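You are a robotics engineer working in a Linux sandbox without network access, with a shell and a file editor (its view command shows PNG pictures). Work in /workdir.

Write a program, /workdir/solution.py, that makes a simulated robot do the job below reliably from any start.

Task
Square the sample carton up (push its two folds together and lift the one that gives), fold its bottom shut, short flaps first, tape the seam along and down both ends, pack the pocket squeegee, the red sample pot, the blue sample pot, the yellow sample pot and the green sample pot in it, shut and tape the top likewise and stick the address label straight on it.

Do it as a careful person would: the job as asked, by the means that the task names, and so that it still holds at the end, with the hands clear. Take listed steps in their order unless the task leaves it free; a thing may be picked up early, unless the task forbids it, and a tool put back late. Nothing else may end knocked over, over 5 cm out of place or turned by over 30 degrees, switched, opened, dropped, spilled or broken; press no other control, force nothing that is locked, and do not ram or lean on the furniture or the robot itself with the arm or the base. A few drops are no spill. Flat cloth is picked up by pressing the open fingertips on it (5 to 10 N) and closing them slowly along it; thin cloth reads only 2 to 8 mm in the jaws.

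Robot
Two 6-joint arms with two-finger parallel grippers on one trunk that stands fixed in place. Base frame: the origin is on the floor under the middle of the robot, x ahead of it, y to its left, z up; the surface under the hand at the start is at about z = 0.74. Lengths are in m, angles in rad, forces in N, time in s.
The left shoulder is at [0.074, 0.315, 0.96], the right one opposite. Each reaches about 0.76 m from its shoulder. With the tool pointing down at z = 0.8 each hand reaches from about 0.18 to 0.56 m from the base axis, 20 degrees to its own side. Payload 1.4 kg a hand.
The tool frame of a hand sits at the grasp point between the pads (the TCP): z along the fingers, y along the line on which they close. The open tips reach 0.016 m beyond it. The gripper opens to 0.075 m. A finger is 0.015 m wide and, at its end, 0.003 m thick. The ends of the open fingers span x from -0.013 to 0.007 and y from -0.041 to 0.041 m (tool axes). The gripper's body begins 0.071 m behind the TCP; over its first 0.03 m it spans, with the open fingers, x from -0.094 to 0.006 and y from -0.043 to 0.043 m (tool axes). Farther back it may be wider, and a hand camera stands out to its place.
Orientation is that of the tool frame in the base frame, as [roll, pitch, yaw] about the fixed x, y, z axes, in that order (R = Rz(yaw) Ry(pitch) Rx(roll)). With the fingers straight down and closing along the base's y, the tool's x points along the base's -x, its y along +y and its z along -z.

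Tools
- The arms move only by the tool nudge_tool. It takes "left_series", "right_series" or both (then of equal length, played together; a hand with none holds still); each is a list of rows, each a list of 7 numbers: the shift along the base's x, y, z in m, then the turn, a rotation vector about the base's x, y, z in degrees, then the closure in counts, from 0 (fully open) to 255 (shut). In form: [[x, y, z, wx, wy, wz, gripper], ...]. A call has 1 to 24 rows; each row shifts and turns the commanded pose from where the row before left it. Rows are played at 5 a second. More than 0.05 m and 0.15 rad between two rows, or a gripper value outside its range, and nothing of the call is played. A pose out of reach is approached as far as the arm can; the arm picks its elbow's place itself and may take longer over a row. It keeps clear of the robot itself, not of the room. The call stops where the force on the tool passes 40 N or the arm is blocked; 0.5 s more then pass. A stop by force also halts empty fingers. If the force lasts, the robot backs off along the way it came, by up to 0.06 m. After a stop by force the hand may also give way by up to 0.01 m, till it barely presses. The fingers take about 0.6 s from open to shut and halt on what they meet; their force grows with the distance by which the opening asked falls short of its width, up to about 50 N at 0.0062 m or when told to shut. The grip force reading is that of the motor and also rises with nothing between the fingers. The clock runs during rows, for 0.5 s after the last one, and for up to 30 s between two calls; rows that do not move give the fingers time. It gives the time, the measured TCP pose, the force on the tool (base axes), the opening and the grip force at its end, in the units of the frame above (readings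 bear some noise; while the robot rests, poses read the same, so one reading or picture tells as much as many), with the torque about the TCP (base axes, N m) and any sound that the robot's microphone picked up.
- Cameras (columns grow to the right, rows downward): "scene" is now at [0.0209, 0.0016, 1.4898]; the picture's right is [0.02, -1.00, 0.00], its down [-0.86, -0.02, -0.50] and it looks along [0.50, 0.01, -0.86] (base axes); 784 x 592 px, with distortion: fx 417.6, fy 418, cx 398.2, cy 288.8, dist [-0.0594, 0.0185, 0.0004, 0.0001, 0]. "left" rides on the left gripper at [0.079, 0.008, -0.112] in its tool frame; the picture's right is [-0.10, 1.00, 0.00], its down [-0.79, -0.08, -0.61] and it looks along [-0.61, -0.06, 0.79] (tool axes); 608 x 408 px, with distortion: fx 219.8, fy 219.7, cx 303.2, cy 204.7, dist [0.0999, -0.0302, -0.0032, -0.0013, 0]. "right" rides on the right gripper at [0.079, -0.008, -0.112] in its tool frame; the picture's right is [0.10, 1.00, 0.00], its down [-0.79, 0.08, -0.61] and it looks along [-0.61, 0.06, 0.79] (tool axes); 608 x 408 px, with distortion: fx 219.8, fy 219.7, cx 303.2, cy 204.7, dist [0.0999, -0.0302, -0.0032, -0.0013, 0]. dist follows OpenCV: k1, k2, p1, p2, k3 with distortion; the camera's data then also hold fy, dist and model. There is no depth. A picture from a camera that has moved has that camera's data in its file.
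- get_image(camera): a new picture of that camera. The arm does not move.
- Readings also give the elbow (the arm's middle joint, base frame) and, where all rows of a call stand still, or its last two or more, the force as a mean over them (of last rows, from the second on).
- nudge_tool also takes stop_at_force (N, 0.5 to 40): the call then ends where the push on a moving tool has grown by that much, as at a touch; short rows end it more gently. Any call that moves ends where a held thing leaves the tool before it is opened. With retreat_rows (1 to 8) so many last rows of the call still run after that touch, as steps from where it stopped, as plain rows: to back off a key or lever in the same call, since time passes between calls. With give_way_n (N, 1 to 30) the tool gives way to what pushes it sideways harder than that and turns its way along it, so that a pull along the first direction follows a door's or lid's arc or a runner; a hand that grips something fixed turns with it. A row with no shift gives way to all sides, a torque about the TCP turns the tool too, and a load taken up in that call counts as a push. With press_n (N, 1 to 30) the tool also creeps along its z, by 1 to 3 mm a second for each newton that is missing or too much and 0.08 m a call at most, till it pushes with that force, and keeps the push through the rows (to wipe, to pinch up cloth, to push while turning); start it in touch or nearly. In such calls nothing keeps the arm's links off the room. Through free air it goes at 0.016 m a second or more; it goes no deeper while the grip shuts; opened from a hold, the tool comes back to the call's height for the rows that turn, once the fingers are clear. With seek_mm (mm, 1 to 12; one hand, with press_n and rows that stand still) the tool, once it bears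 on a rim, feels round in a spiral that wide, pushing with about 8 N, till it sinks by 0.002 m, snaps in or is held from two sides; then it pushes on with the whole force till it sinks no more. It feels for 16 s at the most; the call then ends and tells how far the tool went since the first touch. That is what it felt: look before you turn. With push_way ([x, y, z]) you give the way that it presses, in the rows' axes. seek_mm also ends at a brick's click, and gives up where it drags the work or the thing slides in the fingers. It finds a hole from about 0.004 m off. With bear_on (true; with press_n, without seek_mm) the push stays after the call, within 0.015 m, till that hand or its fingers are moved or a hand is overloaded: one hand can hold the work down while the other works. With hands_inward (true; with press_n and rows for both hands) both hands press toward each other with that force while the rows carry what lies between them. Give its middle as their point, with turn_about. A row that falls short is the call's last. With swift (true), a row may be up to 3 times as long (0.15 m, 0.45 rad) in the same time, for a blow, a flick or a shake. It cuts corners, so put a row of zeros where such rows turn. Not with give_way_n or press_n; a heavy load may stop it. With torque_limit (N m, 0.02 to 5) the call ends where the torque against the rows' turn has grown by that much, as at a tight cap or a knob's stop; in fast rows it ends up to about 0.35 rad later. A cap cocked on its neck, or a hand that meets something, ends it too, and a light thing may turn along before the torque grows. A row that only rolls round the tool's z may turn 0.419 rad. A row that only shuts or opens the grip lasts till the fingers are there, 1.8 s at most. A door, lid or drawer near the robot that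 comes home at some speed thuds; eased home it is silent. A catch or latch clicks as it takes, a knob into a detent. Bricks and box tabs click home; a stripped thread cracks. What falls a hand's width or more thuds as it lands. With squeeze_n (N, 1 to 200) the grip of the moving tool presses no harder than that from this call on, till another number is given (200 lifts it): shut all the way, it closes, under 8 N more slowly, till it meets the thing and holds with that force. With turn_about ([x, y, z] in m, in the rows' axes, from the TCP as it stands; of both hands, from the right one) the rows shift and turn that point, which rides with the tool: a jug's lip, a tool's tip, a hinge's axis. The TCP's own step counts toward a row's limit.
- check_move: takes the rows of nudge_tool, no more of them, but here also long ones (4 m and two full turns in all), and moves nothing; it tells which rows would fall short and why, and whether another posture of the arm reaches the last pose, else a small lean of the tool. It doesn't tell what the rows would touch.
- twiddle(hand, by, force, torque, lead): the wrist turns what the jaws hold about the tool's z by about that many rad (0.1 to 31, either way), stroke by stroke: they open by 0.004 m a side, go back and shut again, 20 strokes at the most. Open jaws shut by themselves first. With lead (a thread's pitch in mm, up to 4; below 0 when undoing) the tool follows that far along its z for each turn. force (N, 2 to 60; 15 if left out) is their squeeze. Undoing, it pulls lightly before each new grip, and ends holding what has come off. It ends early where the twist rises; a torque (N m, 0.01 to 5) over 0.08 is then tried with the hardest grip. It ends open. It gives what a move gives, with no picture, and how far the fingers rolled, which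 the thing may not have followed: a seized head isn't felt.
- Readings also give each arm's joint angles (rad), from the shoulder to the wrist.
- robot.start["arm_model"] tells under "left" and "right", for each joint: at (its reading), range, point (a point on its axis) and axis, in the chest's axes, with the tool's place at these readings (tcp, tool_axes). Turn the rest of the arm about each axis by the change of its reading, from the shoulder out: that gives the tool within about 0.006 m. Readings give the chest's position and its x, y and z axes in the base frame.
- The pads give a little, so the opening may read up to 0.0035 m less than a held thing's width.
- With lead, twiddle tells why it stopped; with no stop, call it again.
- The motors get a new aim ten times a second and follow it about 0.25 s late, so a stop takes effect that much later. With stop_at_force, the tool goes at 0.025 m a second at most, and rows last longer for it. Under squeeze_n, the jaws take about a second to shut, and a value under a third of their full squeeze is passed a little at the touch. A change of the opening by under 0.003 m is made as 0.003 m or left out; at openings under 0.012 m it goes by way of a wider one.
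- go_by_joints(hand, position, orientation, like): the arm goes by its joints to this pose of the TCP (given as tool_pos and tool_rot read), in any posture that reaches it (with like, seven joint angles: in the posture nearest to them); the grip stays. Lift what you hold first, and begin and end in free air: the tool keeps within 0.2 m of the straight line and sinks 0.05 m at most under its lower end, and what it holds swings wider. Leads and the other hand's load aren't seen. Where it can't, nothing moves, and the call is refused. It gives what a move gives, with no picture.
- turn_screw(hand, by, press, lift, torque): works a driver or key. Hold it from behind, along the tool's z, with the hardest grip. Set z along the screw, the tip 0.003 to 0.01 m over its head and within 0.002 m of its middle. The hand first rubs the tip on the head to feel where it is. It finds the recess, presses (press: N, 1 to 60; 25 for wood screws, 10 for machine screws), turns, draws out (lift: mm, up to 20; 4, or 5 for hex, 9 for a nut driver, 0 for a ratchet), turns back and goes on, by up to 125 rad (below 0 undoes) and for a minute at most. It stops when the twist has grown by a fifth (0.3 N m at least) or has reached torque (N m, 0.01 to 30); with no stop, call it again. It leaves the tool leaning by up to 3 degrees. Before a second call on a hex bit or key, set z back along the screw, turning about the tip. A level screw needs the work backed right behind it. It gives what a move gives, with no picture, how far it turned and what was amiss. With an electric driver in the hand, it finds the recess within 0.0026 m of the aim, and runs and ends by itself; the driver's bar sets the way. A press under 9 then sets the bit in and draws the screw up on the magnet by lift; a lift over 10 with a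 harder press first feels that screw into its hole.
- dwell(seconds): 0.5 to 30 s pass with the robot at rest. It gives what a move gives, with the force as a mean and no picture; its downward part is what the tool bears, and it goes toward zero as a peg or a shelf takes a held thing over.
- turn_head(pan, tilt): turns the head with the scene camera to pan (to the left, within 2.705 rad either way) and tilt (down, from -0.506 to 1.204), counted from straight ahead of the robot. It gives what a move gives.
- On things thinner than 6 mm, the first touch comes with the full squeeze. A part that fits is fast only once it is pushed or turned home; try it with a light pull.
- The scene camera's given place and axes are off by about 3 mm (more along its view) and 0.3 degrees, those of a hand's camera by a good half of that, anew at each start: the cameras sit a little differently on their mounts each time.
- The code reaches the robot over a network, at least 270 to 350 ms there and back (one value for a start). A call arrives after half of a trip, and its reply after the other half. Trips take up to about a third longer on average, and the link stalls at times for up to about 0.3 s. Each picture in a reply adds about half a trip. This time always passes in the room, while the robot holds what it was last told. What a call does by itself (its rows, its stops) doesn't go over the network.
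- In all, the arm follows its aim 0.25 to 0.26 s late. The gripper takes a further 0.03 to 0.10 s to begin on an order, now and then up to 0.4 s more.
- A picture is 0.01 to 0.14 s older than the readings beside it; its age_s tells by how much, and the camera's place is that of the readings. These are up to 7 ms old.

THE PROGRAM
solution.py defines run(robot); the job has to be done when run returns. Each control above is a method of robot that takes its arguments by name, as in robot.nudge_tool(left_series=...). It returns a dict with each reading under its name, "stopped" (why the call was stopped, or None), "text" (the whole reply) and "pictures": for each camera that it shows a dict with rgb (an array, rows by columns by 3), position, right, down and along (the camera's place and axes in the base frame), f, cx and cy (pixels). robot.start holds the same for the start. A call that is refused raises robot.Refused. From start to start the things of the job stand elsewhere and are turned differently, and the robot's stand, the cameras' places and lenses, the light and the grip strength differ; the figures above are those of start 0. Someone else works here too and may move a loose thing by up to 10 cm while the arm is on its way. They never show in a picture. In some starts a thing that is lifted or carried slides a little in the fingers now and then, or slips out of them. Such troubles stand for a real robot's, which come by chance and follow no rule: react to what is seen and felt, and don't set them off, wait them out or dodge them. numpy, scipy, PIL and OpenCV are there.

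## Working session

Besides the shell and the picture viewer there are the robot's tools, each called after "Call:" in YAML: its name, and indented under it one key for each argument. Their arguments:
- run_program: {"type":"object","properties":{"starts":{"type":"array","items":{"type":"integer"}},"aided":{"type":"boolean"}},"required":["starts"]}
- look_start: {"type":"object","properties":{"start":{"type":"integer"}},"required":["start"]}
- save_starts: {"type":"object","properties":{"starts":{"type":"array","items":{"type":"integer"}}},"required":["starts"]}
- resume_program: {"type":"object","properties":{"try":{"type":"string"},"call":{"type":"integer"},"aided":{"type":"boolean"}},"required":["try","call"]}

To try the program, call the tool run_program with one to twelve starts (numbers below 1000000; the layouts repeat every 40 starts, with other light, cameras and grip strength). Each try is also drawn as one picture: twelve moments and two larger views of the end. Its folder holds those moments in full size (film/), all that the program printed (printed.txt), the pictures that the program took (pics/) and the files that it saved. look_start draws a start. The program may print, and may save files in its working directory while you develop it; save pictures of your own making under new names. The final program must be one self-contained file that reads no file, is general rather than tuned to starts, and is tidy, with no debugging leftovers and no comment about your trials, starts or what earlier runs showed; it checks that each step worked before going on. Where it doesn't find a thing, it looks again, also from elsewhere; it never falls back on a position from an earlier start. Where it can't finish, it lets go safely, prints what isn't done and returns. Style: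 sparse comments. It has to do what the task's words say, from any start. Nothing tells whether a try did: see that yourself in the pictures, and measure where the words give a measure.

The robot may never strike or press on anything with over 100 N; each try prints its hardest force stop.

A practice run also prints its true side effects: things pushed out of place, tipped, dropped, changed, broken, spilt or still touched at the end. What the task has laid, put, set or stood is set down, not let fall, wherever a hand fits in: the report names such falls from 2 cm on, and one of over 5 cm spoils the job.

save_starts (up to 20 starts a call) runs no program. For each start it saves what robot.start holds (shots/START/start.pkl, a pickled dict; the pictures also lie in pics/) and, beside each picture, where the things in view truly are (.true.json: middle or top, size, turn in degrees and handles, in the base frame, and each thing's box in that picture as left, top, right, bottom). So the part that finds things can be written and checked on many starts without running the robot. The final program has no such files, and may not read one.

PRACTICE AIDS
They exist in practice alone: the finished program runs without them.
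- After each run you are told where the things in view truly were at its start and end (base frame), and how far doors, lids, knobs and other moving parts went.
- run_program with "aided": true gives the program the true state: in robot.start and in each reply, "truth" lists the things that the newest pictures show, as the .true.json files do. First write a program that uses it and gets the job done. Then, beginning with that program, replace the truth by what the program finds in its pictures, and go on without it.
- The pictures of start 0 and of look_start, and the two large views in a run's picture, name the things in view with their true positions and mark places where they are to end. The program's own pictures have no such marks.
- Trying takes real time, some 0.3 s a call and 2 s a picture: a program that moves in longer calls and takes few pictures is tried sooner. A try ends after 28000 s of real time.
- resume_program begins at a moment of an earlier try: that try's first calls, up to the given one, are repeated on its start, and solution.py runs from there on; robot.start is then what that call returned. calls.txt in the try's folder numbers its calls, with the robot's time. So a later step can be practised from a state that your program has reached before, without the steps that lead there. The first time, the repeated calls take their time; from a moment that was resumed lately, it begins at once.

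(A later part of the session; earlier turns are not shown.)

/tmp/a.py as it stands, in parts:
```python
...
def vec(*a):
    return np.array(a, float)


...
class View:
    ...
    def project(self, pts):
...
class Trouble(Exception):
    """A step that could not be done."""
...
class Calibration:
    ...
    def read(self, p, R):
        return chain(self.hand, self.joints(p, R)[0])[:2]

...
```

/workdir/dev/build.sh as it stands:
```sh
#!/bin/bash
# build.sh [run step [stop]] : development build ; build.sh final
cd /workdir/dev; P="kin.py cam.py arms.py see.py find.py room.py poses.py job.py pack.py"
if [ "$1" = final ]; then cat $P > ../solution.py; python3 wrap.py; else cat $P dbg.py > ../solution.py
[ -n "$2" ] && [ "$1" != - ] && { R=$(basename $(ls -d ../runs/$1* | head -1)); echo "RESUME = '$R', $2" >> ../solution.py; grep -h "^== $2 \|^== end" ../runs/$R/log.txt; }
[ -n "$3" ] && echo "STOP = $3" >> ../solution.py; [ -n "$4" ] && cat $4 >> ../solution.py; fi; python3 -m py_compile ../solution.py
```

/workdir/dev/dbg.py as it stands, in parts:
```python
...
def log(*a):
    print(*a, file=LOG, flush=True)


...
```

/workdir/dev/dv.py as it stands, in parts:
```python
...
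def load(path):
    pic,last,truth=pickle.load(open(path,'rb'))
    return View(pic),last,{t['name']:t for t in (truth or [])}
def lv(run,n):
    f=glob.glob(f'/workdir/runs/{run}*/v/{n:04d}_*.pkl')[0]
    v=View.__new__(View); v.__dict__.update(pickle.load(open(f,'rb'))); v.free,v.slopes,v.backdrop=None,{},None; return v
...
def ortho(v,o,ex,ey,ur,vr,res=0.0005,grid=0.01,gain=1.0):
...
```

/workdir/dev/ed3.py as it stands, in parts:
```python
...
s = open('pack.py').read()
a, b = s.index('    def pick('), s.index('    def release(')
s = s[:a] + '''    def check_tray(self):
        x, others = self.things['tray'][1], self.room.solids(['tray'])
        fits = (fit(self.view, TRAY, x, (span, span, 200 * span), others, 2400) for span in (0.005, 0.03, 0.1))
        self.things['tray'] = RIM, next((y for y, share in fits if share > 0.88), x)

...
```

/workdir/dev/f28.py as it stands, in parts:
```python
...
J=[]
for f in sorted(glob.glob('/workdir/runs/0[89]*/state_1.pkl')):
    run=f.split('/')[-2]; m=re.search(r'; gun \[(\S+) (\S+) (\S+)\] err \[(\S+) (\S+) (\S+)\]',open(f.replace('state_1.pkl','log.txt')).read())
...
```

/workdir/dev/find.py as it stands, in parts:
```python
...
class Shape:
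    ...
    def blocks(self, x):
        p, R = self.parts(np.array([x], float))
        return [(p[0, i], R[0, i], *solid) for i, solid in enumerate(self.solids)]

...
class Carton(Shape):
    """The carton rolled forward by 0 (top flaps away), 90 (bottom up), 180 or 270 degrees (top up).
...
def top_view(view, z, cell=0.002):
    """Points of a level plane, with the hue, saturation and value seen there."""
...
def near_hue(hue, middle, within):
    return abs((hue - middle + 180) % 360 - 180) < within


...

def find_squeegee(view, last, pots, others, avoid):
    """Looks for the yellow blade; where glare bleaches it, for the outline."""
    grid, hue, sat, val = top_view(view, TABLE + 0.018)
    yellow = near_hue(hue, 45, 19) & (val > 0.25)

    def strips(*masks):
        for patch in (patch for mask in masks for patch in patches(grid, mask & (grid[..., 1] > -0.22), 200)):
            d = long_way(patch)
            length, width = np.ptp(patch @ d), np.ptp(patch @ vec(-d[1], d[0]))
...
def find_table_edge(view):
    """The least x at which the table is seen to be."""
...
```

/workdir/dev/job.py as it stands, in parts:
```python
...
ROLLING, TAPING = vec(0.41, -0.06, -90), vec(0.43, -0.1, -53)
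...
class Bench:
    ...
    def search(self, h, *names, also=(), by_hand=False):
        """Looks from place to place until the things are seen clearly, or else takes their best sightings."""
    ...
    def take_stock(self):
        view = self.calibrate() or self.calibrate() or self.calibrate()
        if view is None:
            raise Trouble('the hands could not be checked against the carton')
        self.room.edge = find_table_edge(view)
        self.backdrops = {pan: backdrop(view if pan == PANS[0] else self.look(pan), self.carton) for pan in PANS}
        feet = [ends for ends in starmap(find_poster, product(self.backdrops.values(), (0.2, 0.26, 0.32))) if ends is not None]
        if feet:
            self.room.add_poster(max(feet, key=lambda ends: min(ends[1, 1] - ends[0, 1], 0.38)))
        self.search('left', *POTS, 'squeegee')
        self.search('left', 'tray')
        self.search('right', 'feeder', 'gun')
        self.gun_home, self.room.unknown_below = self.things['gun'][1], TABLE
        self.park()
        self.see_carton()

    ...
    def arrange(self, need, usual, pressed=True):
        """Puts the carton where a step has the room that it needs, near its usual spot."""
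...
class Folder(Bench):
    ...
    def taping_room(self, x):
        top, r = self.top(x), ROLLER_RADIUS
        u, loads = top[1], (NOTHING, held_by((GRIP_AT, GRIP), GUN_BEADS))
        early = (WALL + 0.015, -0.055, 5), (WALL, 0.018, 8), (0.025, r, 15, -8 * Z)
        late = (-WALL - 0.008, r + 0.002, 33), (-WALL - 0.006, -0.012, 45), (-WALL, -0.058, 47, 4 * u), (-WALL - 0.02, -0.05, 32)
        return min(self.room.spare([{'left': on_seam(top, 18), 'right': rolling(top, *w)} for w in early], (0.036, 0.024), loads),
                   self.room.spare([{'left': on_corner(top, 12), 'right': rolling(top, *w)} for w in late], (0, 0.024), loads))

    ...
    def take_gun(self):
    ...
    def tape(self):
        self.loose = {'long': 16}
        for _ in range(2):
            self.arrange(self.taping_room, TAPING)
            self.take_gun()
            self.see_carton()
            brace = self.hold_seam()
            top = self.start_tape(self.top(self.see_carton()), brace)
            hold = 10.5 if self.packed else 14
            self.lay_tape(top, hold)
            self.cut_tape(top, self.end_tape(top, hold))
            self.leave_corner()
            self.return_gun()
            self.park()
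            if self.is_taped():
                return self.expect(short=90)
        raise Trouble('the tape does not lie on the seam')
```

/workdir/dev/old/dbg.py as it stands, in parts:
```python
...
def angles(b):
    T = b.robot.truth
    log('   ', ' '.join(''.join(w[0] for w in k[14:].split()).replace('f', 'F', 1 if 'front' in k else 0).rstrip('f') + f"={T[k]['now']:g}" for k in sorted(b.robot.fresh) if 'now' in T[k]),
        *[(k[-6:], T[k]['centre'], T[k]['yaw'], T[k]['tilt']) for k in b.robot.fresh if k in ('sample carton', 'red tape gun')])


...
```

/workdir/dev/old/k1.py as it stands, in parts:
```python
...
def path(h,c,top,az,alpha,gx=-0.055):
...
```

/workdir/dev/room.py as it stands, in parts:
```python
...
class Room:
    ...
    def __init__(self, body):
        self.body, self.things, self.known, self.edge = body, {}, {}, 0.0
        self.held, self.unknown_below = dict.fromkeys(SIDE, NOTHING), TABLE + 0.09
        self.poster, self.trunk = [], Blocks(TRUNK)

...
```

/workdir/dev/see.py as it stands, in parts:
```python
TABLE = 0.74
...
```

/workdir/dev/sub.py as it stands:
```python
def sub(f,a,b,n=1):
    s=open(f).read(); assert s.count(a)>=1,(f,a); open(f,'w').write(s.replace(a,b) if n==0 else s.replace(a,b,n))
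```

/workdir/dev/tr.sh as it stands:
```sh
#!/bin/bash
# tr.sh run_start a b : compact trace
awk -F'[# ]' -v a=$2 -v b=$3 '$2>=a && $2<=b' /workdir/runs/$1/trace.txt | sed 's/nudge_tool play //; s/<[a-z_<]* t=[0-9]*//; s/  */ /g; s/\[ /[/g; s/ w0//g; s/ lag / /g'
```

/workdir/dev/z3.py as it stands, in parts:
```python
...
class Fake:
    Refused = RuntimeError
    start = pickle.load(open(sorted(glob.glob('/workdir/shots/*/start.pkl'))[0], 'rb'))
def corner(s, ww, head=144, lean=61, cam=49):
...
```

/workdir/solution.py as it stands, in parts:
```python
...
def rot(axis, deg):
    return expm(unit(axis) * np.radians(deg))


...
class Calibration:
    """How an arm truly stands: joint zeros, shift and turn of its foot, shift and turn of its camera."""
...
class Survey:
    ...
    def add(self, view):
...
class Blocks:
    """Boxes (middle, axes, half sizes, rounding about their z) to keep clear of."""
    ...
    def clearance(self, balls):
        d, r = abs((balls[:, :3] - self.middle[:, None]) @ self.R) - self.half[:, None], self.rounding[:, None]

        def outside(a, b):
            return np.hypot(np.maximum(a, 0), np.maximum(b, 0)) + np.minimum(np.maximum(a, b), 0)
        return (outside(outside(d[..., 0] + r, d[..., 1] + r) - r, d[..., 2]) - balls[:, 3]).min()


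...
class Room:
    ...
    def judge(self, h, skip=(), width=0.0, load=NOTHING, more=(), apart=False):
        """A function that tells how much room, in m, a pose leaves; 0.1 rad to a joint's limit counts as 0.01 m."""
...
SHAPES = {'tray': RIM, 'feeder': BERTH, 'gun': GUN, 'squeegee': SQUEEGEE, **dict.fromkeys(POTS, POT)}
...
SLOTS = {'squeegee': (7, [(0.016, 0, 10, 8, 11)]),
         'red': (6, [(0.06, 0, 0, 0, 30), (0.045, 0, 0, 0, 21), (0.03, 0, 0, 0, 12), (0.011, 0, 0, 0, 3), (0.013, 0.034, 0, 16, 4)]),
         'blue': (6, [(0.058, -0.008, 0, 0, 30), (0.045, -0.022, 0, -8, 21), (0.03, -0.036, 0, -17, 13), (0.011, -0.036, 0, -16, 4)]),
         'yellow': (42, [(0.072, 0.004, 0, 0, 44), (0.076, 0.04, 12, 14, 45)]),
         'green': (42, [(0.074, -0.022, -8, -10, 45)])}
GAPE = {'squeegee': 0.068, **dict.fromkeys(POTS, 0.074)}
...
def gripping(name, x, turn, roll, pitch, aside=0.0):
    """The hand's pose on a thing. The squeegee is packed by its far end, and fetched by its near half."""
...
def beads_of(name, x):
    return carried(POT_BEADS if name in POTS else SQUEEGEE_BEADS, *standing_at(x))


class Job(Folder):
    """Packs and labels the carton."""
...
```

```bash
cd /workdir/dev; cat > z4.py <<'E'
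from dv import *
ims=[]
for n in (461,464,480,483,490,493,511,513):
    v=lv('110_start142',n); c=v.project(vec(0.56,0.32,0.76)).astype(int); r=70 if v.name=='scene' else 150
    if n>500: c=v.project(vec(0.48,0.42,0.76)).astype(int); r=170
    im=cv2.copyMakeBorder(v.rgb[...,::-1],200,200,200,200,0)[c[1]+200-r:c[1]+200+r,c[0]+200-r:c[0]+200+r]
    im=cv2.resize(im,(400,400),interpolation=cv2.INTER_CUBIC); cv2.putText(im,str(n),(5,20),0,.6,(0,255,0),2); ims.append(im)
cv2.imwrite('/workdir/pics/z4.png',np.vstack([np.hstack(ims[:4]),np.hstack(ims[4:])]))
E
python3 z4.py; ./tr.sh 110_start142 466 510 | sed 's/| r .*//' | cut -c1-110
```

```text
#466 descend | l [584 314 785] [-2 -2 -4] 0d F [-7 -1 0] w68 
#467 descend | l [586 316 789] [0 -1 0] 0d F [-4 0 0] w68 
#468 hover | l [587 316 769] [0 -1 2] 0d F [5 0 0] w68 
#469 hover | l [587 317 769] [0 0 1] 0d F [-6 0 1] w68 
#470 pick | l [587 317 769] [0 0 1] 0d F [-4 1 1] w55 
#471 rise | l [586 317 884] [-1 0 -4] 1d F [-4 -1 -2] w55 
#472 carry_over | l [586 312 897] [159 281 -135] 100d F [13 2 1] w17 
#473 let_go | l [586 311 899] [0 -1 2] 0d F [0 1 1] 
#474 rise | l [583 311 972] [-1 -2 -4] 1d F [-11 0 -4] 
#475 go_by_joints anchor park | l [583 310 973] [-1 -2 -3] 1d F [8 2 2] 
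#476 park 
#477 turn_head look look 
#479 turn_head look look 
#481 hover 
#482 hover | l [598 304 852] [3 0 4] 1d F [-10 0 -1] w68 
#484 descend | l [599 304 791] [1 0 6] 0d F [-3 0 1] w68 
#485 descend | l [596 303 784] [-1 -1 -2] 0d F [2 0 0] w68 
#486 descend | l [596 303 783] [-1 -1 -2] 0d F [-3 1 0] w68 
#487 hover | l [601 304 779] [4 0 14] 1d F [-5 1 4] w68 
#488 rise | l [597 304 846] [0 0 -4] 0d F [0 0 -2] w68 
#489 park 
#491 hover 
#492 hover | l [596 301 850] [1 -2 1] 0d F [-10 1 -1] w68 
#494 descend | l [592 301 797] [2 1 7] 1d F [0 0 2] w68 
#495 descend | l [589 301 788] [-1 1 -2] 0d F [8 0 0] w68 
#496 descend | l [588 299 788] [-2 -1 -2] 0d F [-3 0 0] w68 
#497 hover | l [590 300 778] [1 0 9] 0d F [-3 0 5] w68 
#498 hover | l [591 300 777] [1 0 8] 0d F [1 0 9] w68 
#499 hover | l [593 302 777] [3 2 8] 1d F [-1 0 11] w68 
#500 pick | l [597 302 778] [7 2 9] 2d F [-2 0 8] w54 
#501 rise | l [589 302 884] [-1 2 -5] 1d F [-10 1 -4] w54 
#502 carry_over | l [402 531 897] [-2 -1 -4] 1d F [6 4 0] w54 
#503 carry_over | l [403 533 848] [0 1 2] 0d F [0 0 0] w54 
#504 descend | l [403 533 784] [-1 0 3] 0d F [-2 -2 1] w54 
#505 descend | l [403 533 780] [-1 0 -1] 0d F [-4 -4 1] w54 
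#506 descend | l [404 531 780] [0 -2 -2] 0d F [-6 -3 0] w54 
#507 bring_near | l [405 531 777] [1 -1 16] 0d F [-7 -4 13] w54 
#508 release | l [407 538 776] [3 6 15] 2d F [-4 -2 8] w68 
#509 rise | l [403 533 837] [-1 0 -3] 0d F [1 1 -2] w68 
#510 park 
```

View /workdir/pics/z4.png

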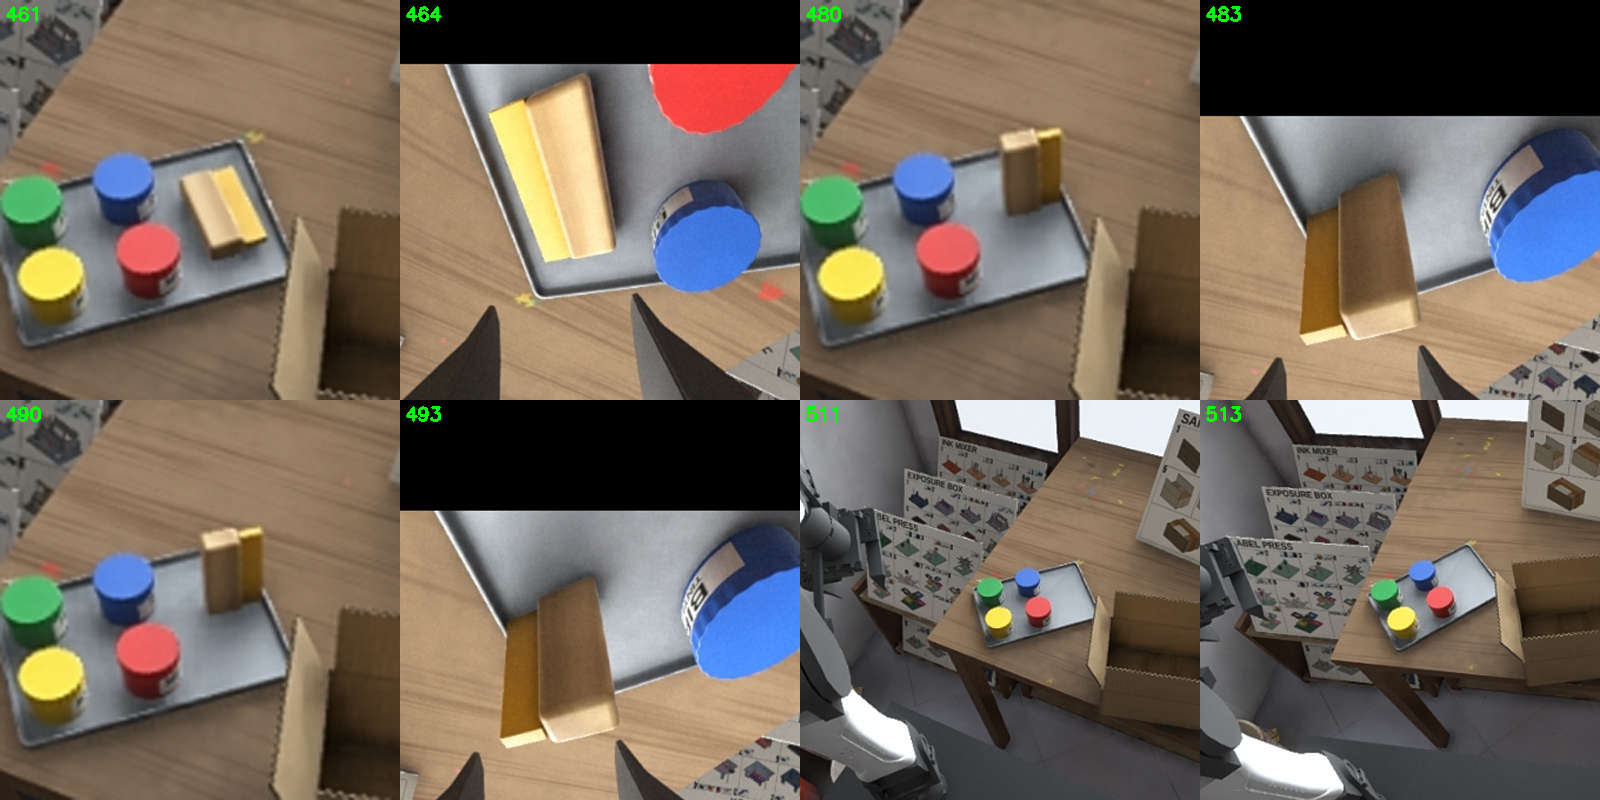

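```bash
cd /workdir/dev; grep -n "def find_table_edge" -A16 find.py; cat > z5.py <<'E'
import sys, glob, pickle, os
sys.path.insert(0, '/workdir'); os.chdir('/tmp')
from solution import *
class Fake:
    Refused = RuntimeError
    start = pickle.load(open(sorted(glob.glob('/workdir/shots/*/start.pkl'))[0], 'rb'))
done = set()
for f in sorted(glob.glob('/workdir/runs/*/state_8.pkl'), reverse=True):
    n = int(f.split('start')[1].split('/')[0]) % 40
    if n in done: continue
    done.add(n)
    job = Job(Fake()); b = job.body
    d, cal, _, _, more, things, room = pickle.load(open(f, 'rb'))
    b.__dict__.update(d); job.__dict__.update(more); room.setdefault('poster', [f for f in room.get('fixed', []) if f[0][0] > .3]); job.room.__dict__.update(room)
    b.cal = {h: Calibration(h, x) for h, x in cal.items()}
    job.things.update({k: (SHAPES[k] if r is None else Carton(r), x) for k, (r, x) in things.items()})
    f9 = f.replace('state_8', 'state_9')
    if os.path.exists(f9):
        r, x = pickle.load(open(f9, 'rb'))[5]['carton']; job.things['carton'] = Carton(r), x
    b.pose = b.aim; self = job; name = 'squeegee'; job.things.pop(name); angles = (0, 0, 25, 0)
    room = self.room.judge('left', width=GAPE[name]); blocks, pitch = Blocks(self.room.blocks()), SLOTS[name][0]
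    t = job.things['tray'][1]; left = t[1] + abs(rot(Z, t[2])[1, :2]) @ (0.086, 0.126)
    spots = []
    for reach in np.arange(0.28, 0.5, 0.025):
        for turn in range(-50, 61, 6):
            x = vec(*vec(0.06, 0.3) + reach * rot(Z, turn)[:2, 0], turn)
            gaps = blocks.clearance(beads_of(name, x)) - 0.01, 0.3 * (x[0] - self.room.edge - 0.05)
            if min(gaps) > 0:
                rooms = [room(gripping(name, x, turn, *lean)) for lean in (angles[1:], (0, pitch))]
                spots.append((min(*gaps, *rooms, 0.015) - 0.00002 * abs(turn) - 0.05 * max(0, 0.26 - x[1]), x))
    def best(sp):
        if not sp: return 'none'
        w, x = max(sp, key=lambda s: s[0]); return '%3d: %3.0f at %3.0f %3.0f' % (len(sp), 1000 * w, *(1000 * x[:2]))
    print('%2d edge %3.0f left %3.0f |' % (n, 1000 * self.room.edge, 1000 * left), best(spots), '|', best([s for s in spots if s[1][1] < left - 0.05]))
E
OMP_NUM_THREADS=1 python3 z5.py | sort -n
```

```text
379:def find_table_edge(view):
380-    """The least x at which the table is seen to be."""
381-    grid, hue, sat, val = top_view(view, TABLE)
382-    brown = near_hue(hue, 35, 25) & (sat > 0.1) & (abs(grid[..., 0] - 0.35) < 0.1)
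383-    wood = (near_hue(hue, np.median(hue[brown]), 16) & (sat > 0.5 * np.median(sat[brown])))[:, abs(grid[0, :, 1]) < 0.35]
384-    share = wood.sum(1) / np.maximum((val > 0)[:, abs(grid[0, :, 1]) < 0.35].sum(1), 60)
385-    return grid[np.argmax(np.convolve(share > 0.55, np.ones(12), 'valid') == 12), 0, 0]
386-
387-
388-def strip_tint(view, a, b, across):
389-    """How the colours along a line on the carton differ from those of the card beside it."""
390-    colours, line = np.log(cv2.GaussianBlur(view.rgb.astype(np.float32), (0, 0), 0.8) + 10), np.linspace(a, b, 10)[:, None]
391-    strip, card = (view.sample(line + np.outer(offsets, across), colours).mean(1) for offsets in ((-0.012, 0, 0.012), (-0.045, 0.045)))
392-    return strip - card
393-
394-
395-def taped_share(view, a, b, across):
 0 edge 214 left 449 |  53:  15 at 343 414 |   5:   6 at 329 377
 1 edge 214 left 560 |  38:  14 at 324 573 |  20:   7 at 356 226
 2 edge 212 left 447 |  57:  15 at 505 480 |  13:   8 at 533 383
 3 edge 282 left 420 |  46:  14 at 396 478 |  12:   8 at 362 258
 4 edge 212 left 353 |  72:  15 at 360 353 |   2: -20 at 438   4
 5 edge 282 left 483 |  63:  15 at 389 433 |  32:  15 at 387 254
 7 edge 234 left 491 |  43:  14 at 484 525 |  15:  13 at 535 233
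 8 edge 314 left 328 |  38:  15 at 434 366 | none
 9 edge 280 left 413 |  69:  15 at 385 357 |  32:  15 at 385 357
10 edge 282 left 500 |  73:  15 at 390 288 |  45:  15 at 390 288
11 edge 232 left 444 |  44:  15 at 482 470 |   5:  11 at 535 233
12 edge 212 left 429 |  70:  15 at 343 414 |  14:   9 at 356 226
13 edge 214 left 292 |  77:  15 at 360 353 |   1: -39 at 281 128
14 edge 282 left 324 |  54:  15 at 508 379 | none
15 edge 212 left 315 |  82:  15 at 515 284 |   3:  14 at 511 237
16 edge 214 left 352 |  63:  15 at 353 384 | none
17 edge 278 left 515 |  80:  15 at 390 288 |  53:  15 at 390 288
18 edge 280 left 339 |  71:  15 at 390 288 |  15:  15 at 390 288
19 edge 214 left 372 |  69:  15 at 508 379 |   7:   5 at 515 284
20 edge 280 left 510 |  50:  15 at 387 254 |  30:  15 at 387 254
21 edge 234 left 351 |  70:  15 at 364 321 |   6:  12 at 340 290
22 edge 312 left 512 |  24:  14 at 416 540 |  13:  12 at 429 208
23 edge 212 left 419 |  70:  15 at 353 384 |  12:   7 at 336 349
24 edge 214 left 462 |  58:  15 at 539 333 |  15:  15 at 539 333
25 edge 214 left 390 |  62:  15 at 353 384 |   3: -13 at 467  46
26 edge 282 left 343 |  77:  15 at 390 288 |  21:  15 at 390 288
27 edge 236 left 473 |  64:  14 at 351 455 |  28:  13 at 356 226
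28 edge 282 left 425 |  28:  14 at 396 478 | none
29 edge 232 left 289 |  75:  15 at 540 283 | none
30 edge 214 left 378 |  58:  15 at 473 419 |   1: -38 at 297 152
31 edge 214 left 470 |  43:  14 at 334 485 |   5:   3 at 511 136
32 edge 214 left 503 |  55:  14 at 334 485 |  23:  11 at 347 196
33 edge 214 left 556 |  41:  14 at 332 528 |  16:   6 at 332 232
34 edge 276 left 422 |  30:  14 at 396 478 | none
35 edge 236 left 424 |  48:  15 at 497 425 |   3: -19 at 312 177
36 edge 214 left 361 |  63:  15 at 508 379 | none
37 edge 214 left 281 |  85:  15 at 360 353 |   4: -14 at 467  46
38 edge 214 left 464 |  51:  14 at 396 526 |  21:  13 at 356 226
39 edge 280 left 391 |  50:  15 at 401 398 |   8:   4 at 356 226
```

```bash
cd /workdir/dev; grep -n "def top_view" -A14 find.py; cat > z6.py <<'E'
from dv import *
done = {}
for d in sorted(glob.glob('/workdir/runs/*_start*'), reverse=True):
    m = re.search(r'start(\d+)$', d)
    fs = sorted(glob.glob(d + '/v/000[0-9]_scene.pkl'))
    if m and len(fs) >= 3 and os.path.exists(d + '/state_1.pkl'): done.setdefault(int(m.group(1)) % 40, (d, fs))
ims = []
def edges(view):
    grid, hue, sat, val = top_view(view, TABLE)
    brown = near_hue(hue, 35, 25) & (sat > 0.1) & (abs(grid[..., 0] - 0.35) < 0.1)
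    wood = near_hue(hue, np.median(hue[brown]), 16) & (sat > 0.5 * np.median(sat[brown]))
    rows = abs(grid[:, 0, 0] - 0.47) < 0.13
    share = wood[rows].mean(0)
    ok = np.convolve(share > 0.6, np.ones(6), 'valid') == 6
    return grid, wood, grid[0, np.flatnonzero(ok).max(initial=0) + 5, 1]
for n in sorted(done):
    d, fs = done[n]
    v = lv(os.path.basename(d), int(os.path.basename(fs[2])[:4]))
    grid, wood, y = edges(v)
    im = ortho(v, vec(0, 0, TABLE), -Y, X, (-0.8, -0.1), (0.18, 0.68), 0.0035, 0)
    cv2.line(im, (int((0.8 - y) / 0.0035), 0), (int((0.8 - y) / 0.0035), 200), (0, 255, 0), 1)
    cv2.putText(im, '%d %.0f' % (n, 1000 * y), (110, 15), 0, .5, (255, 255, 0), 1); ims.append(im)
ims += [ims[0] * 0] * (-len(ims) % 8)
cv2.imwrite('/workdir/pics/z4.png', np.vstack([np.hstack(ims[i:i + 8]) for i in range(0, len(ims), 8)]))
E
OMP_NUM_THREADS=1 python3 z6.py
```

```text
221:def top_view(view, z, cell=0.002):
222-    """Points of a level plane, with the hue, saturation and value seen there."""
223-    grid = np.stack(np.meshgrid(np.arange(0.1, 0.9, cell), np.arange(-0.85, 0.7, cell), [z], indexing='ij'), -1)[:, :, 0]
224-    slopes(view, 1.3)
225-    colour = view.sample(grid, cv2.GaussianBlur(view.rgb, (0, 0), 0.8) * view.free[..., None] / 255)
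226-    colour *= ((grid - view.p) @ view.R[:, 2] > 0.45 * np.linalg.norm(grid - view.p, axis=-1))[..., None]
227-    return (grid, *cv2.split(cv2.cvtColor(colour, cv2.COLOR_RGB2HSV)))
228-
229-
230-def patches(grid, mask, least):
231-    """The points of each connected patch of at least that many cells, the largest first."""
232-    mask = cv2.morphologyEx(mask.astype(np.uint8), cv2.MORPH_OPEN, np.ones((3, 3)))
233-    _, label, stats, _ = cv2.connectedComponentsWithStats(mask)
234-    return [grid[label == i][:, :2] for i in np.argsort(-stats[:, 4]) if i and stats[i, 4] >= least]
235-
```

View /workdir/pics/z4.png

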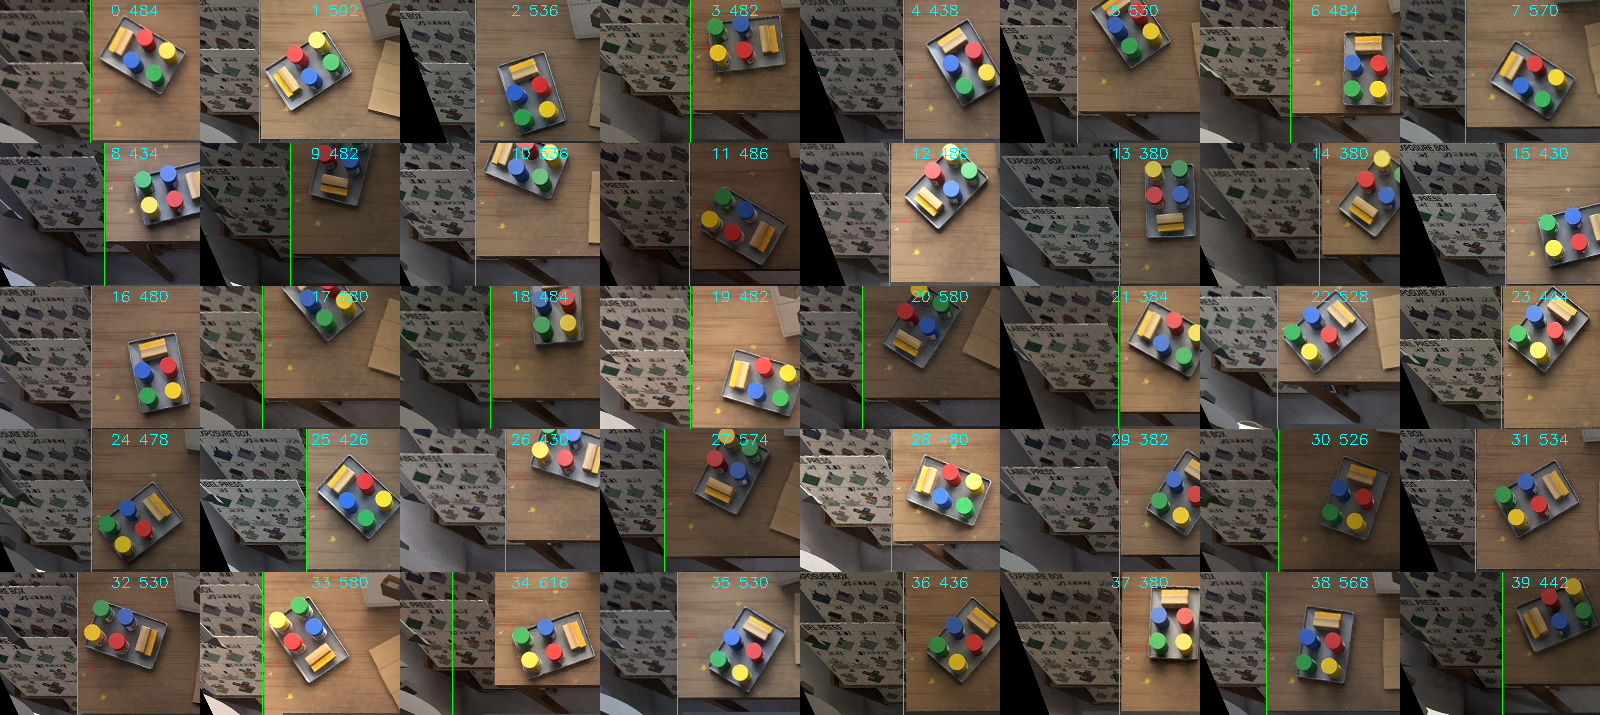

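```bash
cd /workdir/dev; cat > z6.py <<'E'
from dv import *
from collections import defaultdict
res = defaultdict(list)
def edges(view):
    grid, hue, sat, val = top_view(view, TABLE)
    brown = near_hue(hue, 35, 25) & (sat > 0.1) & (abs(grid[..., 0] - 0.35) < 0.1)
    wood = near_hue(hue, np.median(hue[brown]), 16) & (sat > 0.5 * np.median(sat[brown]))
    even = cv2.erode(val, np.ones((9, 9))) > 0.72 * cv2.dilate(val, np.ones((9, 9)))
    rows = abs(grid[:, 0, 0] - 0.53) < 0.2
    out = []
    for mask, least in ((wood & even, 0.45), (wood & even & (sat > 0.65 * np.median(sat[brown])), 0.4)):
        ok = np.convolve(mask[rows].mean(0) > least, np.ones(6), 'valid') == 6
        out.append(grid[0, np.flatnonzero(ok).max(initial=0) + 5, 1])
    return out
seen = set()
for d in sorted(glob.glob('/workdir/runs/*_start*'), reverse=True):
    m = re.search(r'start(\d+)$', d)
    fs = sorted(glob.glob(d + '/v/000[0-9]_scene.pkl'))
    if m and len(fs) >= 3 and os.path.exists(d + '/state_1.pkl') and m.group(1) not in seen:
        seen.add(m.group(1))
        res[int(m.group(1)) % 40].append(edges(lv(os.path.basename(d), int(os.path.basename(fs[2])[:4]))))
for n in sorted(res):
    a = np.round(1000 * np.array(res[n])).astype(int); print(n, *a[:, 0], '|', *a[:, 1])
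E
OMP_NUM_THREADS=1 python3 z6.py
```

```text
0 470 470 | 470 470
1 580 572 | 580 570
2 526 514 | 526 514
3 470 | 470
4 426 426 | 426 426
5 520 534 | 520 536
6 470 | 470
7 560 | 560
8 424 428 418 | 424 428 418
9 472 478 | 472 478
10 526 526 526 | 526 528 526
11 474 470 | 474 470
12 474 472 | 474 472
13 370 372 366 378 | 370 372 366 378
14 366 376 372 | 366 376 372
15 418 416 422 | 418 416 422
16 470 468 468 | 470 468 468
17 570 574 584 | 570 576 584
18 472 474 | 472 474
19 470 474 476 464 | 470 474 478 466
20 578 574 | 576 574
21 370 368 | 370 368
22 518 514 | 520 514
23 430 426 | 432 426
24 468 470 | 468 470
25 416 424 | 416 424
26 420 | 420
27 572 580 | 572 580
28 468 476 | 468 478
29 370 | 370
30 516 | 516
31 522 518 | 522 518
32 520 | 520
33 568 580 578 | 568 582 578
34 460 476 | 460 476
35 520 524 | 520 524
36 422 410 | 422 410
37 366 368 372 | 366 370 372
38 562 570 | 562 570
39 430 422 | 430 422
```

```bash
cd /workdir/dev; python3 - <<'E'
from sub import sub
sub('find.py', '''def find_table_edge(view):
    """The least x at which the table is seen to be."""
''', '''def find_table_edges(view):
    """The least x and the greatest y at which the table is seen to be."""
''')
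sub('find.py', '''    wood = (near_hue(hue, np.median(hue[brown]), 16) & (sat > 0.5 * np.median(sat[brown])))[:, abs(grid[0, :, 1]) < 0.35]
    share = wood.sum(1) / np.maximum((val > 0)[:, abs(grid[0, :, 1]) < 0.35].sum(1), 60)
    return grid[np.argmax(np.convolve(share > 0.55, np.ones(12), 'valid') == 12), 0, 0]
''', '''    wood, middle = near_hue(hue, np.median(hue[brown]), 16) * sat / np.median(sat[brown]), abs(grid[0, :, 1]) < 0.35
    rows = (wood > 0.5)[:, middle].sum(1) / np.maximum((val > 0)[:, middle].sum(1), 60) > 0.55
    plain = cv2.erode(val, np.ones((9, 9))) > 0.72 * cv2.dilate(val, np.ones((9, 9)))
    columns = ((wood > 0.65) & plain)[abs(grid[:, 0, 0] - 0.53) < 0.2].mean(0) > 0.4
    near = np.argmax(np.convolve(rows, np.ones(12), 'valid') == 12)
    left = np.flatnonzero(np.convolve(columns, np.ones(6)) == 6).max(initial=0)
    return grid[near, left, :2]
''')
sub('job.py', "self.room.edge = find_table_edge(view)", "self.room.edge, self.room.left_edge = find_table_edges(view)")
sub('room.py', "self.body, self.things, self.known, self.edge = body, {}, {}, 0.0", "self.body, self.things, self.known = body, {}, {}\n        self.edge = self.left_edge = 0.0")
sub('pack.py', '''        blocks, pitch = Blocks(self.room.blocks()), SLOTS[name][0]
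''', '''        blocks, pitch = Blocks(self.room.blocks()), SLOTS[name][0]
        left_edge = max(self.room.left_edge, self.things['tray'][1][1] + 0.086)
''')
sub('pack.py', "0.3 * (x[0] - self.room.edge - 0.05)\n", "0.3 * min(x[0] - self.room.edge - 0.05, left_edge - x[1] - 0.035)\n")
E
grep -n "find_table_edge\|\.edge" *.py | grep -v "^[a-z][0-9]" | cut -c1-140
sed -i 's/^    t = job.things.*/    left = dict(zip(range(40), (470,575,520,470,426,525,470,560,424,475,526,472,473,370,370,418,468,575,473,470,575,370,516,428,469,420,420,576,472,370,516,520,520,575,468,522,416,368,566,426)))[n] \/ 1000/; s/0.3 \* (x\[0\] - self.room.edge - 0.05)/0.3 * min(x[0] - self.room.edge - 0.05, left - x[1] - 0.035)/; s/, .|., best(\[s for s in spots.*/)/' z5.py; OMP_NUM_THREADS=1 python3 z5.py | sort -n | paste - - ; grep -n "def find_squeegee" -B1 -A32 find.py
```

```text
dbg.py:183:            if i == 0: log('  edge', round(job.room.edge, 3), 'poster', [p[0].round(3) for p in job.room.poster])
final_081.py:659:        self.edges = [box_edges(half) for _, half in boxes] + [np.zeros((0, 6, 3))] * len(drums) + [ring_edges(r) for _, r 
final_081.py:677:        local = np.concatenate(self.edges)
final_081.py:678:        part = np.concatenate([np.full(len(e), i) for i, e in enumerate(self.edges)])
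final_081.py:692:        self.edges = [box_edges(half) for half, _ in self.solids]
final_081.py:723:MOUTH.edges = [e[(e[:, :, 1] < -0.036).all(1) & (i % 3 == 1)] for i, e in enumerate(MOUTH.edges)]
final_081.py:967:def find_table_edge(view):
final_081.py:1053:        self.body, self.things, self.known, self.edge = body, {}, {}, 0.0
final_081.py:1500:        self.room.edge = find_table_edge(view)
final_081.py:1588:        return min(gap, 3 * gap - 0.012, 0.5 * (x[0] - self.room.edge - (0.095 if roll % 180 and pressed else 0.05)))
final_081.py:2248:                gaps = blocks.clearance(beads_of(name, x)) - 0.01, 0.3 * (x[0] - self.room.edge - 0.05)
final_106.py:650:        self.edges = [box_edges(half) for _, half in boxes] + [np.zeros((0, 6, 3))] * len(drums)
final_106.py:651:        self.edges += [ring_edges(r) for _, r in rings]
final_106.py:670:        local = np.concatenate(self.edges)
final_106.py:671:        part = np.concatenate([np.full(len(e), i) for i, e in enumerate(self.edges)])
final_106.py:685:        self.edges = [box_edges(half) for half, _ in self.solids]
final_106.py:720:MOUTH.edges = [e[(e[:, :, 1] < -0.036).all(1) & (i % 3 == 1)] for i, e in enumerate(MOUTH.edges)]
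final_106.py:1003:def find_table_edge(view):
final_106.py:1092:        self.body, self.things, self.known, self.edge = body, {}, {}, 0.0
final_106.py:1578:        self.room.edge = find_table_edge(view)
final_106.py:1671:        return min(gap, 3 * gap - 0.012, 0.5 * (x[0] - self.room.edge - (0.095 if roll % 180 and pressed else 0.05)))
final_106.py:2433:                gaps = blocks.clearance(beads_of(name, x)) - 0.01, 0.3 * (x[0] - self.room.edge - 0.05)
find.py:31:        self.edges = [box_edges(half) for _, half in boxes] + [np.zeros((0, 6, 3))] * len(drums)
find.py:32:        self.edges += [ring_edges(r) for _, r in rings]
find.py:51:        local = np.concatenate(self.edges)
find.py:52:        part = np.concatenate([np.full(len(e), i) for i, e in enumerate(self.edges)])
find.py:66:        self.edges = [box_edges(half) for half, _ in self.solids]
find.py:101:MOUTH.edges = [e[(e[:, :, 1] < -0.036).all(1) & (i % 3 == 1)] for i, e in enumerate(MOUTH.edges)]
find.py:379:def find_table_edges(view):
job.py:136:        self.room.edge, self.room.left_edge = find_table_edges(view)
job.py:227:        return min(gap, 3 * gap - 0.012, 0.5 * (x[0] - self.room.edge - (0.095 if roll % 180 and pressed else 0.05)))
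pack.py:117:                gaps = blocks.clearance(beads_of(name, x)) - 0.01, 0.3 * min(x[0] - self.room.edge - 0.05, left_edge - x[1] - 0.
room.py:67:        self.edge = self.left_edge = 0.0
st.py:7:    j.room.edge=room['edge']; j.room.poster=room.get('poster') or [f for f in room.get('fixed',[]) if f[0][0]>.3]
 0 edge 214 left 470 |   9:   6 at 329 377	 1 edge 214 left 575 |  22:   7 at 356 226
 2 edge 212 left 520 |  20:  14 at 521 432	 3 edge 282 left 470 |  16:   8 at 362 258
 4 edge 212 left 426 |  11:  11 at 360 353	 5 edge 282 left 525 |  42:  15 at 389 433
 7 edge 234 left 560 |  19:  13 at 535 233	 8 edge 314 left 424 |   7:   8 at 410 362
 9 edge 280 left 475 |  38:  15 at 385 357	10 edge 282 left 526 |  53:  15 at 390 288
11 edge 232 left 472 |   6:  11 at 535 233	12 edge 212 left 473 |  20:  11 at 353 384
13 edge 214 left 370 |   5:   1 at 489 330	14 edge 282 left 370 |   4:   4 at 364 321
15 edge 212 left 418 |  18:  15 at 515 284	16 edge 214 left 468 |  14:  14 at 353 384
17 edge 278 left 575 |  66:  15 at 390 288	18 edge 280 left 473 |  40:  15 at 390 288
19 edge 214 left 470 |  20:  15 at 508 379	20 edge 280 left 575 |  36:  15 at 387 254
21 edge 234 left 370 |   8:  12 at 340 290	22 edge 312 left 516 |  13:  12 at 429 208
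23 edge 212 left 428 |  15:   7 at 336 349	24 edge 214 left 469 |  18:  15 at 539 333
25 edge 214 left 420 |   6:   5 at 336 349	26 edge 282 left 420 |  37:  15 at 390 288
27 edge 236 left 576 |  43:  14 at 351 455	28 edge 282 left 472 |   1:   3 at 343 414
29 edge 232 left 370 |   7:  15 at 540 283	30 edge 214 left 516 |  21:  15 at 473 419
31 edge 214 left 520 |  10:   4 at 313 471	32 edge 214 left 520 |  27:  11 at 347 196
33 edge 214 left 575 |  20:   8 at 313 512	34 edge 276 left 468 |   1:  -0 at 521 432
35 edge 236 left 522 |  15:  15 at 497 425	36 edge 214 left 416 |   4:  13 at 539 333
37 edge 214 left 368 |  12:   3 at 364 321	38 edge 214 left 566 |  26:  13 at 356 226
39 edge 280 left 426 |  10:   4 at 356 226	
279-
280:def find_squeegee(view, last, pots, others, avoid):
281-    """Looks for the yellow blade; where glare bleaches it, for the outline."""
282-    grid, hue, sat, val = top_view(view, TABLE + 0.018)
283-    yellow = near_hue(hue, 45, 19) & (val > 0.25)
284-
285-    def strips(*masks):
286-        for patch in (patch for mask in masks for patch in patches(grid, mask & (grid[..., 1] > -0.22), 200)):
287-            d = long_way(patch)
288-            length, width = np.ptp(patch @ d), np.ptp(patch @ vec(-d[1], d[0]))
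289-            if 0.06 < length < 0.11 and width < 0.7 * length:
290-                yield from ((*patch.mean(0) + 0.011 * s * vec(-d[1], d[0]), heading(s * d)) for s in (-1, 1))
291-
292-    def judged(guess):
293-        x, share = fit(view, SQUEEGEE, guess, (0.016, 0.016, 9), others, 500)
294-        share -= 0.2 * any(np.linalg.norm((x - pot)[:2]) < 0.04 for pot in pots)
295-        share -= 0.3 * all(np.linalg.norm((x - other)[:2]) > 0.22 for other in (*pots, *last))
296-        tops = (vec(x[0], x[1], TABLE) + np.linspace((-0.03, y, z), (0.03, y, z), 7) @ rot(Z, x[2]).T for y, z in ((0.011, 0.026), (-0.019, 0.018)))
297-        wood, blade = (colour_at(view, top).mean(1) for top in tops)
298-        yellower = blade[1] - wood[1] + 0.013 * min(blade[0] - wood[0], 7)
299-        hues_fit = near_hue(wood[0], 40, 22) and near_hue(blade[0], 46, 21)
300-        if hues_fit and yellower > 0.1 and 0.7 * blade[2] < wood[2] < 1.4 * blade[2]:
301-            return x, share
302-        return x, (share - 0.24) * (min(wood[2], blade[2]) > 0.93)
303-    beside_pots = [(*np.mean(pots, 0)[:2] - 0.12 * rot(Z, turn)[:2, 1], turn) for turn in range(0, 360, 12) if pots]
304-    blades = strips(*(yellow & (sat > level) for level in (0.36, 0.47, 0.55, 0.63, 0.72)))
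305-    fits = []
306-    for guesses in ([*last, *blades], strips(yellow & (sat > 0.1) & (val > 0.93), val > 0.97), beside_pots):
307-        if surest(fits, 0.8) is None:
308-            fits += [judged(guess) for guess in guesses if not avoid(guess[:2])]
309-    return fits
310-
311-
312-def find_label(view):
```

```bash
cd /workdir/dev; python3 - <<'E'
from sub import sub
sub('pack.py', '''        for reach in np.arange(0.28, 0.5, 0.025):
            for turn in range(-50, 61, 6):
                x = vec(*vec(0.06, 0.3) + reach * rot(Z, turn)[:2, 0], turn)
                gaps = blocks.clearance(beads_of(name, x)) - 0.01, 0.3 * min(x[0] - self.room.edge - 0.05, left_edge - x[1] - 0.035)
                if min(gaps) > 0:
                    rooms = (room(gripping(name, x, turn, *lean)) for lean in (angles[1:], (0, pitch)))
                    spots.append((min(*gaps, *rooms, 0.015) - 0.00002 * abs(turn) - 0.05 * max(0, 0.26 - x[1]), x))
''', '''        for reach, bearing, askew in product(np.arange(0.28, 0.49, 0.0125), range(-50, 61, 3), (0, -25, 25)):
            x = vec(*vec(0.06, 0.3) + reach * rot(Z, bearing)[:2, 0], bearing + askew)
            gaps = blocks.clearance(beads_of(name, x)) - 0.008, 0.3 * min(x[0] - self.room.edge - 0.05, left_edge - x[1] - 0.035)
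            if min(gaps) > 0:
                rooms = (room(gripping(name, x, x[2], *lean)) for lean in (angles[1:], (0, pitch)))
                spots.append((min(*gaps, *rooms, 0.015) - 0.00002 * (abs(bearing) + 4 * abs(askew)) - 0.05 * max(0, 0.26 - x[1]), x))
''')
sub('find.py', "share -= 0.2 * any(np.linalg.norm((x - pot)[:2]) < 0.04 for pot in pots)", "share -= 0.4 * any(np.linalg.norm((x - pot)[:2]) < 0.042 for pot in pots)")
sub('job.py', '''            self.arrange(self.taping_room, TAPING)
            self.take_gun()
''', '''            self.arrange(self.taping_room, TAPING)
            if self.taping_room(self.carton) < -0.03:
                raise Trouble('the hands have no room to tape')
            self.take_gun()
''')
s = open('z5.py').read()
a, b = s.index('    for reach in'), s.index('    def best')
s = s[:a] + '''    left_edge = left; import time; t0 = time.time()
    for reach, bearing, askew in product(np.arange(0.28, 0.49, 0.0125), range(-50, 61, 3), (0, -25, 25)):
            x = vec(*vec(0.06, 0.3) + reach * rot(Z, bearing)[:2, 0], bearing + askew)
            gaps = blocks.clearance(beads_of(name, x)) - 0.008, 0.3 * min(x[0] - self.room.edge - 0.05, left_edge - x[1] - 0.035)
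            if min(gaps) > 0:
                rooms = [room(gripping(name, x, x[2], *lean)) for lean in (angles[1:], (0, pitch))]
                spots.append((min(*gaps, *rooms, 0.015) - 0.00002 * (abs(bearing) + 4 * abs(askew)) - 0.05 * max(0, 0.26 - x[1]), x))
''' + s[b:]
s = s.replace("print('%2d edge %3.0f left %3.0f |' % (n, 1000 * self.room.edge, 1000 * left), best(spots))", "print(n, best(spots), '%.1fs' % (time.time() - t0))")
open('z5.py', 'w').write(s)
E
./build.sh - 0 99; OMP_NUM_THREADS=1 python3 z5.py | sort -n | paste - - - -
cat > z6.py <<'E'
from dv import *
for d in sorted(glob.glob('/workdir/runs/110_start*[0-9]')):
    fs = sorted(glob.glob(d + '/v/000[0-9]_scene.pkl'))
    print(d[-3:], find_table_edges(lv(os.path.basename(d), int(os.path.basename(fs[2])[:4]))), re.findall(r'edge ([\d.]+)', open(d + '/log.txt').read()), end='; ')
E
OMP_NUM_THREADS=1 python3 z6.py; grep -h "search yellow" ../runs/110_start142/log.txt | head -1
```

```text
0 105:  13 at 333 363 0.2s	1 209:  13 at 344 229 0.3s	2 236:  15 at 521 432 0.4s	3 169:   9 at 362 258 0.3s
4 124:  15 at 350 336 0.3s	5 532:  15 at 389 394 0.6s	7 243:  15 at 538 258 0.4s	8  82:   9 at 397 359 0.2s
9 426:  15 at 388 340 0.5s	10 650:  15 at 390 306 0.6s	11  93:  12 at 538 258 0.2s	12 273:  15 at 341 381 0.4s
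13  21:   2 at 476 329 0.2s	14  31:   5 at 352 305 0.2s	15 205:  15 at 490 308 0.3s	16 154:  15 at 341 381 0.3s
17 792:  15 at 390 306 0.7s	18 468:  15 at 390 306 0.5s	19 236:  15 at 508 379 0.3s	20 457:  15 at 389 271 0.5s
21  84:  13 at 339 276 0.2s	22 171:  12 at 408 232 0.3s	23 169:  11 at 335 247 0.3s	24 191:  15 at 539 333 0.3s
25  59:   9 at 336 349 0.2s	26 426:  15 at 390 306 0.5s	27 525:  15 at 350 259 0.5s	28  37:   5 at 354 419 0.2s
29  87:  15 at 527 284 0.2s	30 237:  15 at 491 400 0.3s	31 101:   8 at 321 457 0.2s	32 307:  12 at 314 418 0.4s
33 250:  13 at 540 308 0.3s	34   8:   2 at 528 408 0.2s	35 171:  15 at 516 405 0.3s	36  40:  14 at 539 333 0.2s
37  73:   4 at 352 320 0.3s	38 300:  13 at 344 229 0.4s	39 137:   6 at 357 369 0.3s	
100 [0.284 0.576] ['0.28']; 109 [0.236 0.37 ] ['0.232']; 116 [0.214 0.422] ['0.214']; 118 [0.214 0.562] ['0.214']; 119 [0.282 0.43 ] ['0.28']; 125 [0.282 0.52 ] ['0.282']; 133 [0.212 0.37 ] ['0.214']; 134 [0.284 0.366] ['0.282']; 135 [0.212 0.418] ['0.212']; 139 [0.214 0.47 ] ['0.214']; 142 [0.318 0.52 ] ['0.312']; 157 [0.212 0.366] ['0.214']; 
```

```bash
cd /workdir/dev
./build.sh final; python3 lint.py; cp ../solution.py final_111.py; wc -l ../solution.py; head -c 600 ../runs/106_start134/calls.txt
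```

```text
DEEP                     lambda a, moment, push: {'left': holding_far_flap(rim, 88, np.interp(a, (40, 85), (1.0, 0.6)), push),
                                                                 'right': on_near_flap(rim, a, moment)})
unused run
2784 Counter({120: 69, 130: 5})
['# The left hand leaves first: its fingertip may have dug into the card.', "# The hand's pitch in taking each thing, and its stations along the carton's floor: along, across, turn, roll, pitch.", '# The hand just fits between the flaps. The red pot sweeps the squeegee to the left end.']
["            print(f'Stopped, as {trouble}. Not done:', '; '.join(text for text, _ in steps[i:]))"]
2783 ../solution.py
1 3.6 s nudge_tool
2 5.3 s turn_head
3 5.6 s get_image
4 7.7 s turn_head
5 8.0 s get_image
6 9.8 s turn_head
7 10.1 s get_image
8 17.2 s nudge_tool
9 17.5 s get_image
10 21.0 s nudge_tool
11 21.4 s get_image
12 24.5 s nudge_tool
13 24.8 s get_image
14 28.2 s nudge_tool
15 28.5 s get_image
16 32.5 s nudge_tool
17 35.7 s nudge_tool
18 36.0 s get_image
19 39.3 s nudge_tool
20 39.6 s get_image
21 45.5 s nudge_tool
22 49.5 s nudge_tool
23 49.9 s get_image
24 54.4 s nudge_tool
25 54.7 s get_image
26 58.4 s nudge_tool
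27 58.7 s get_image
28 62.9 s nudge_tool
29 63.2 s get_image
30 67.1 s nudge_tool
3
```

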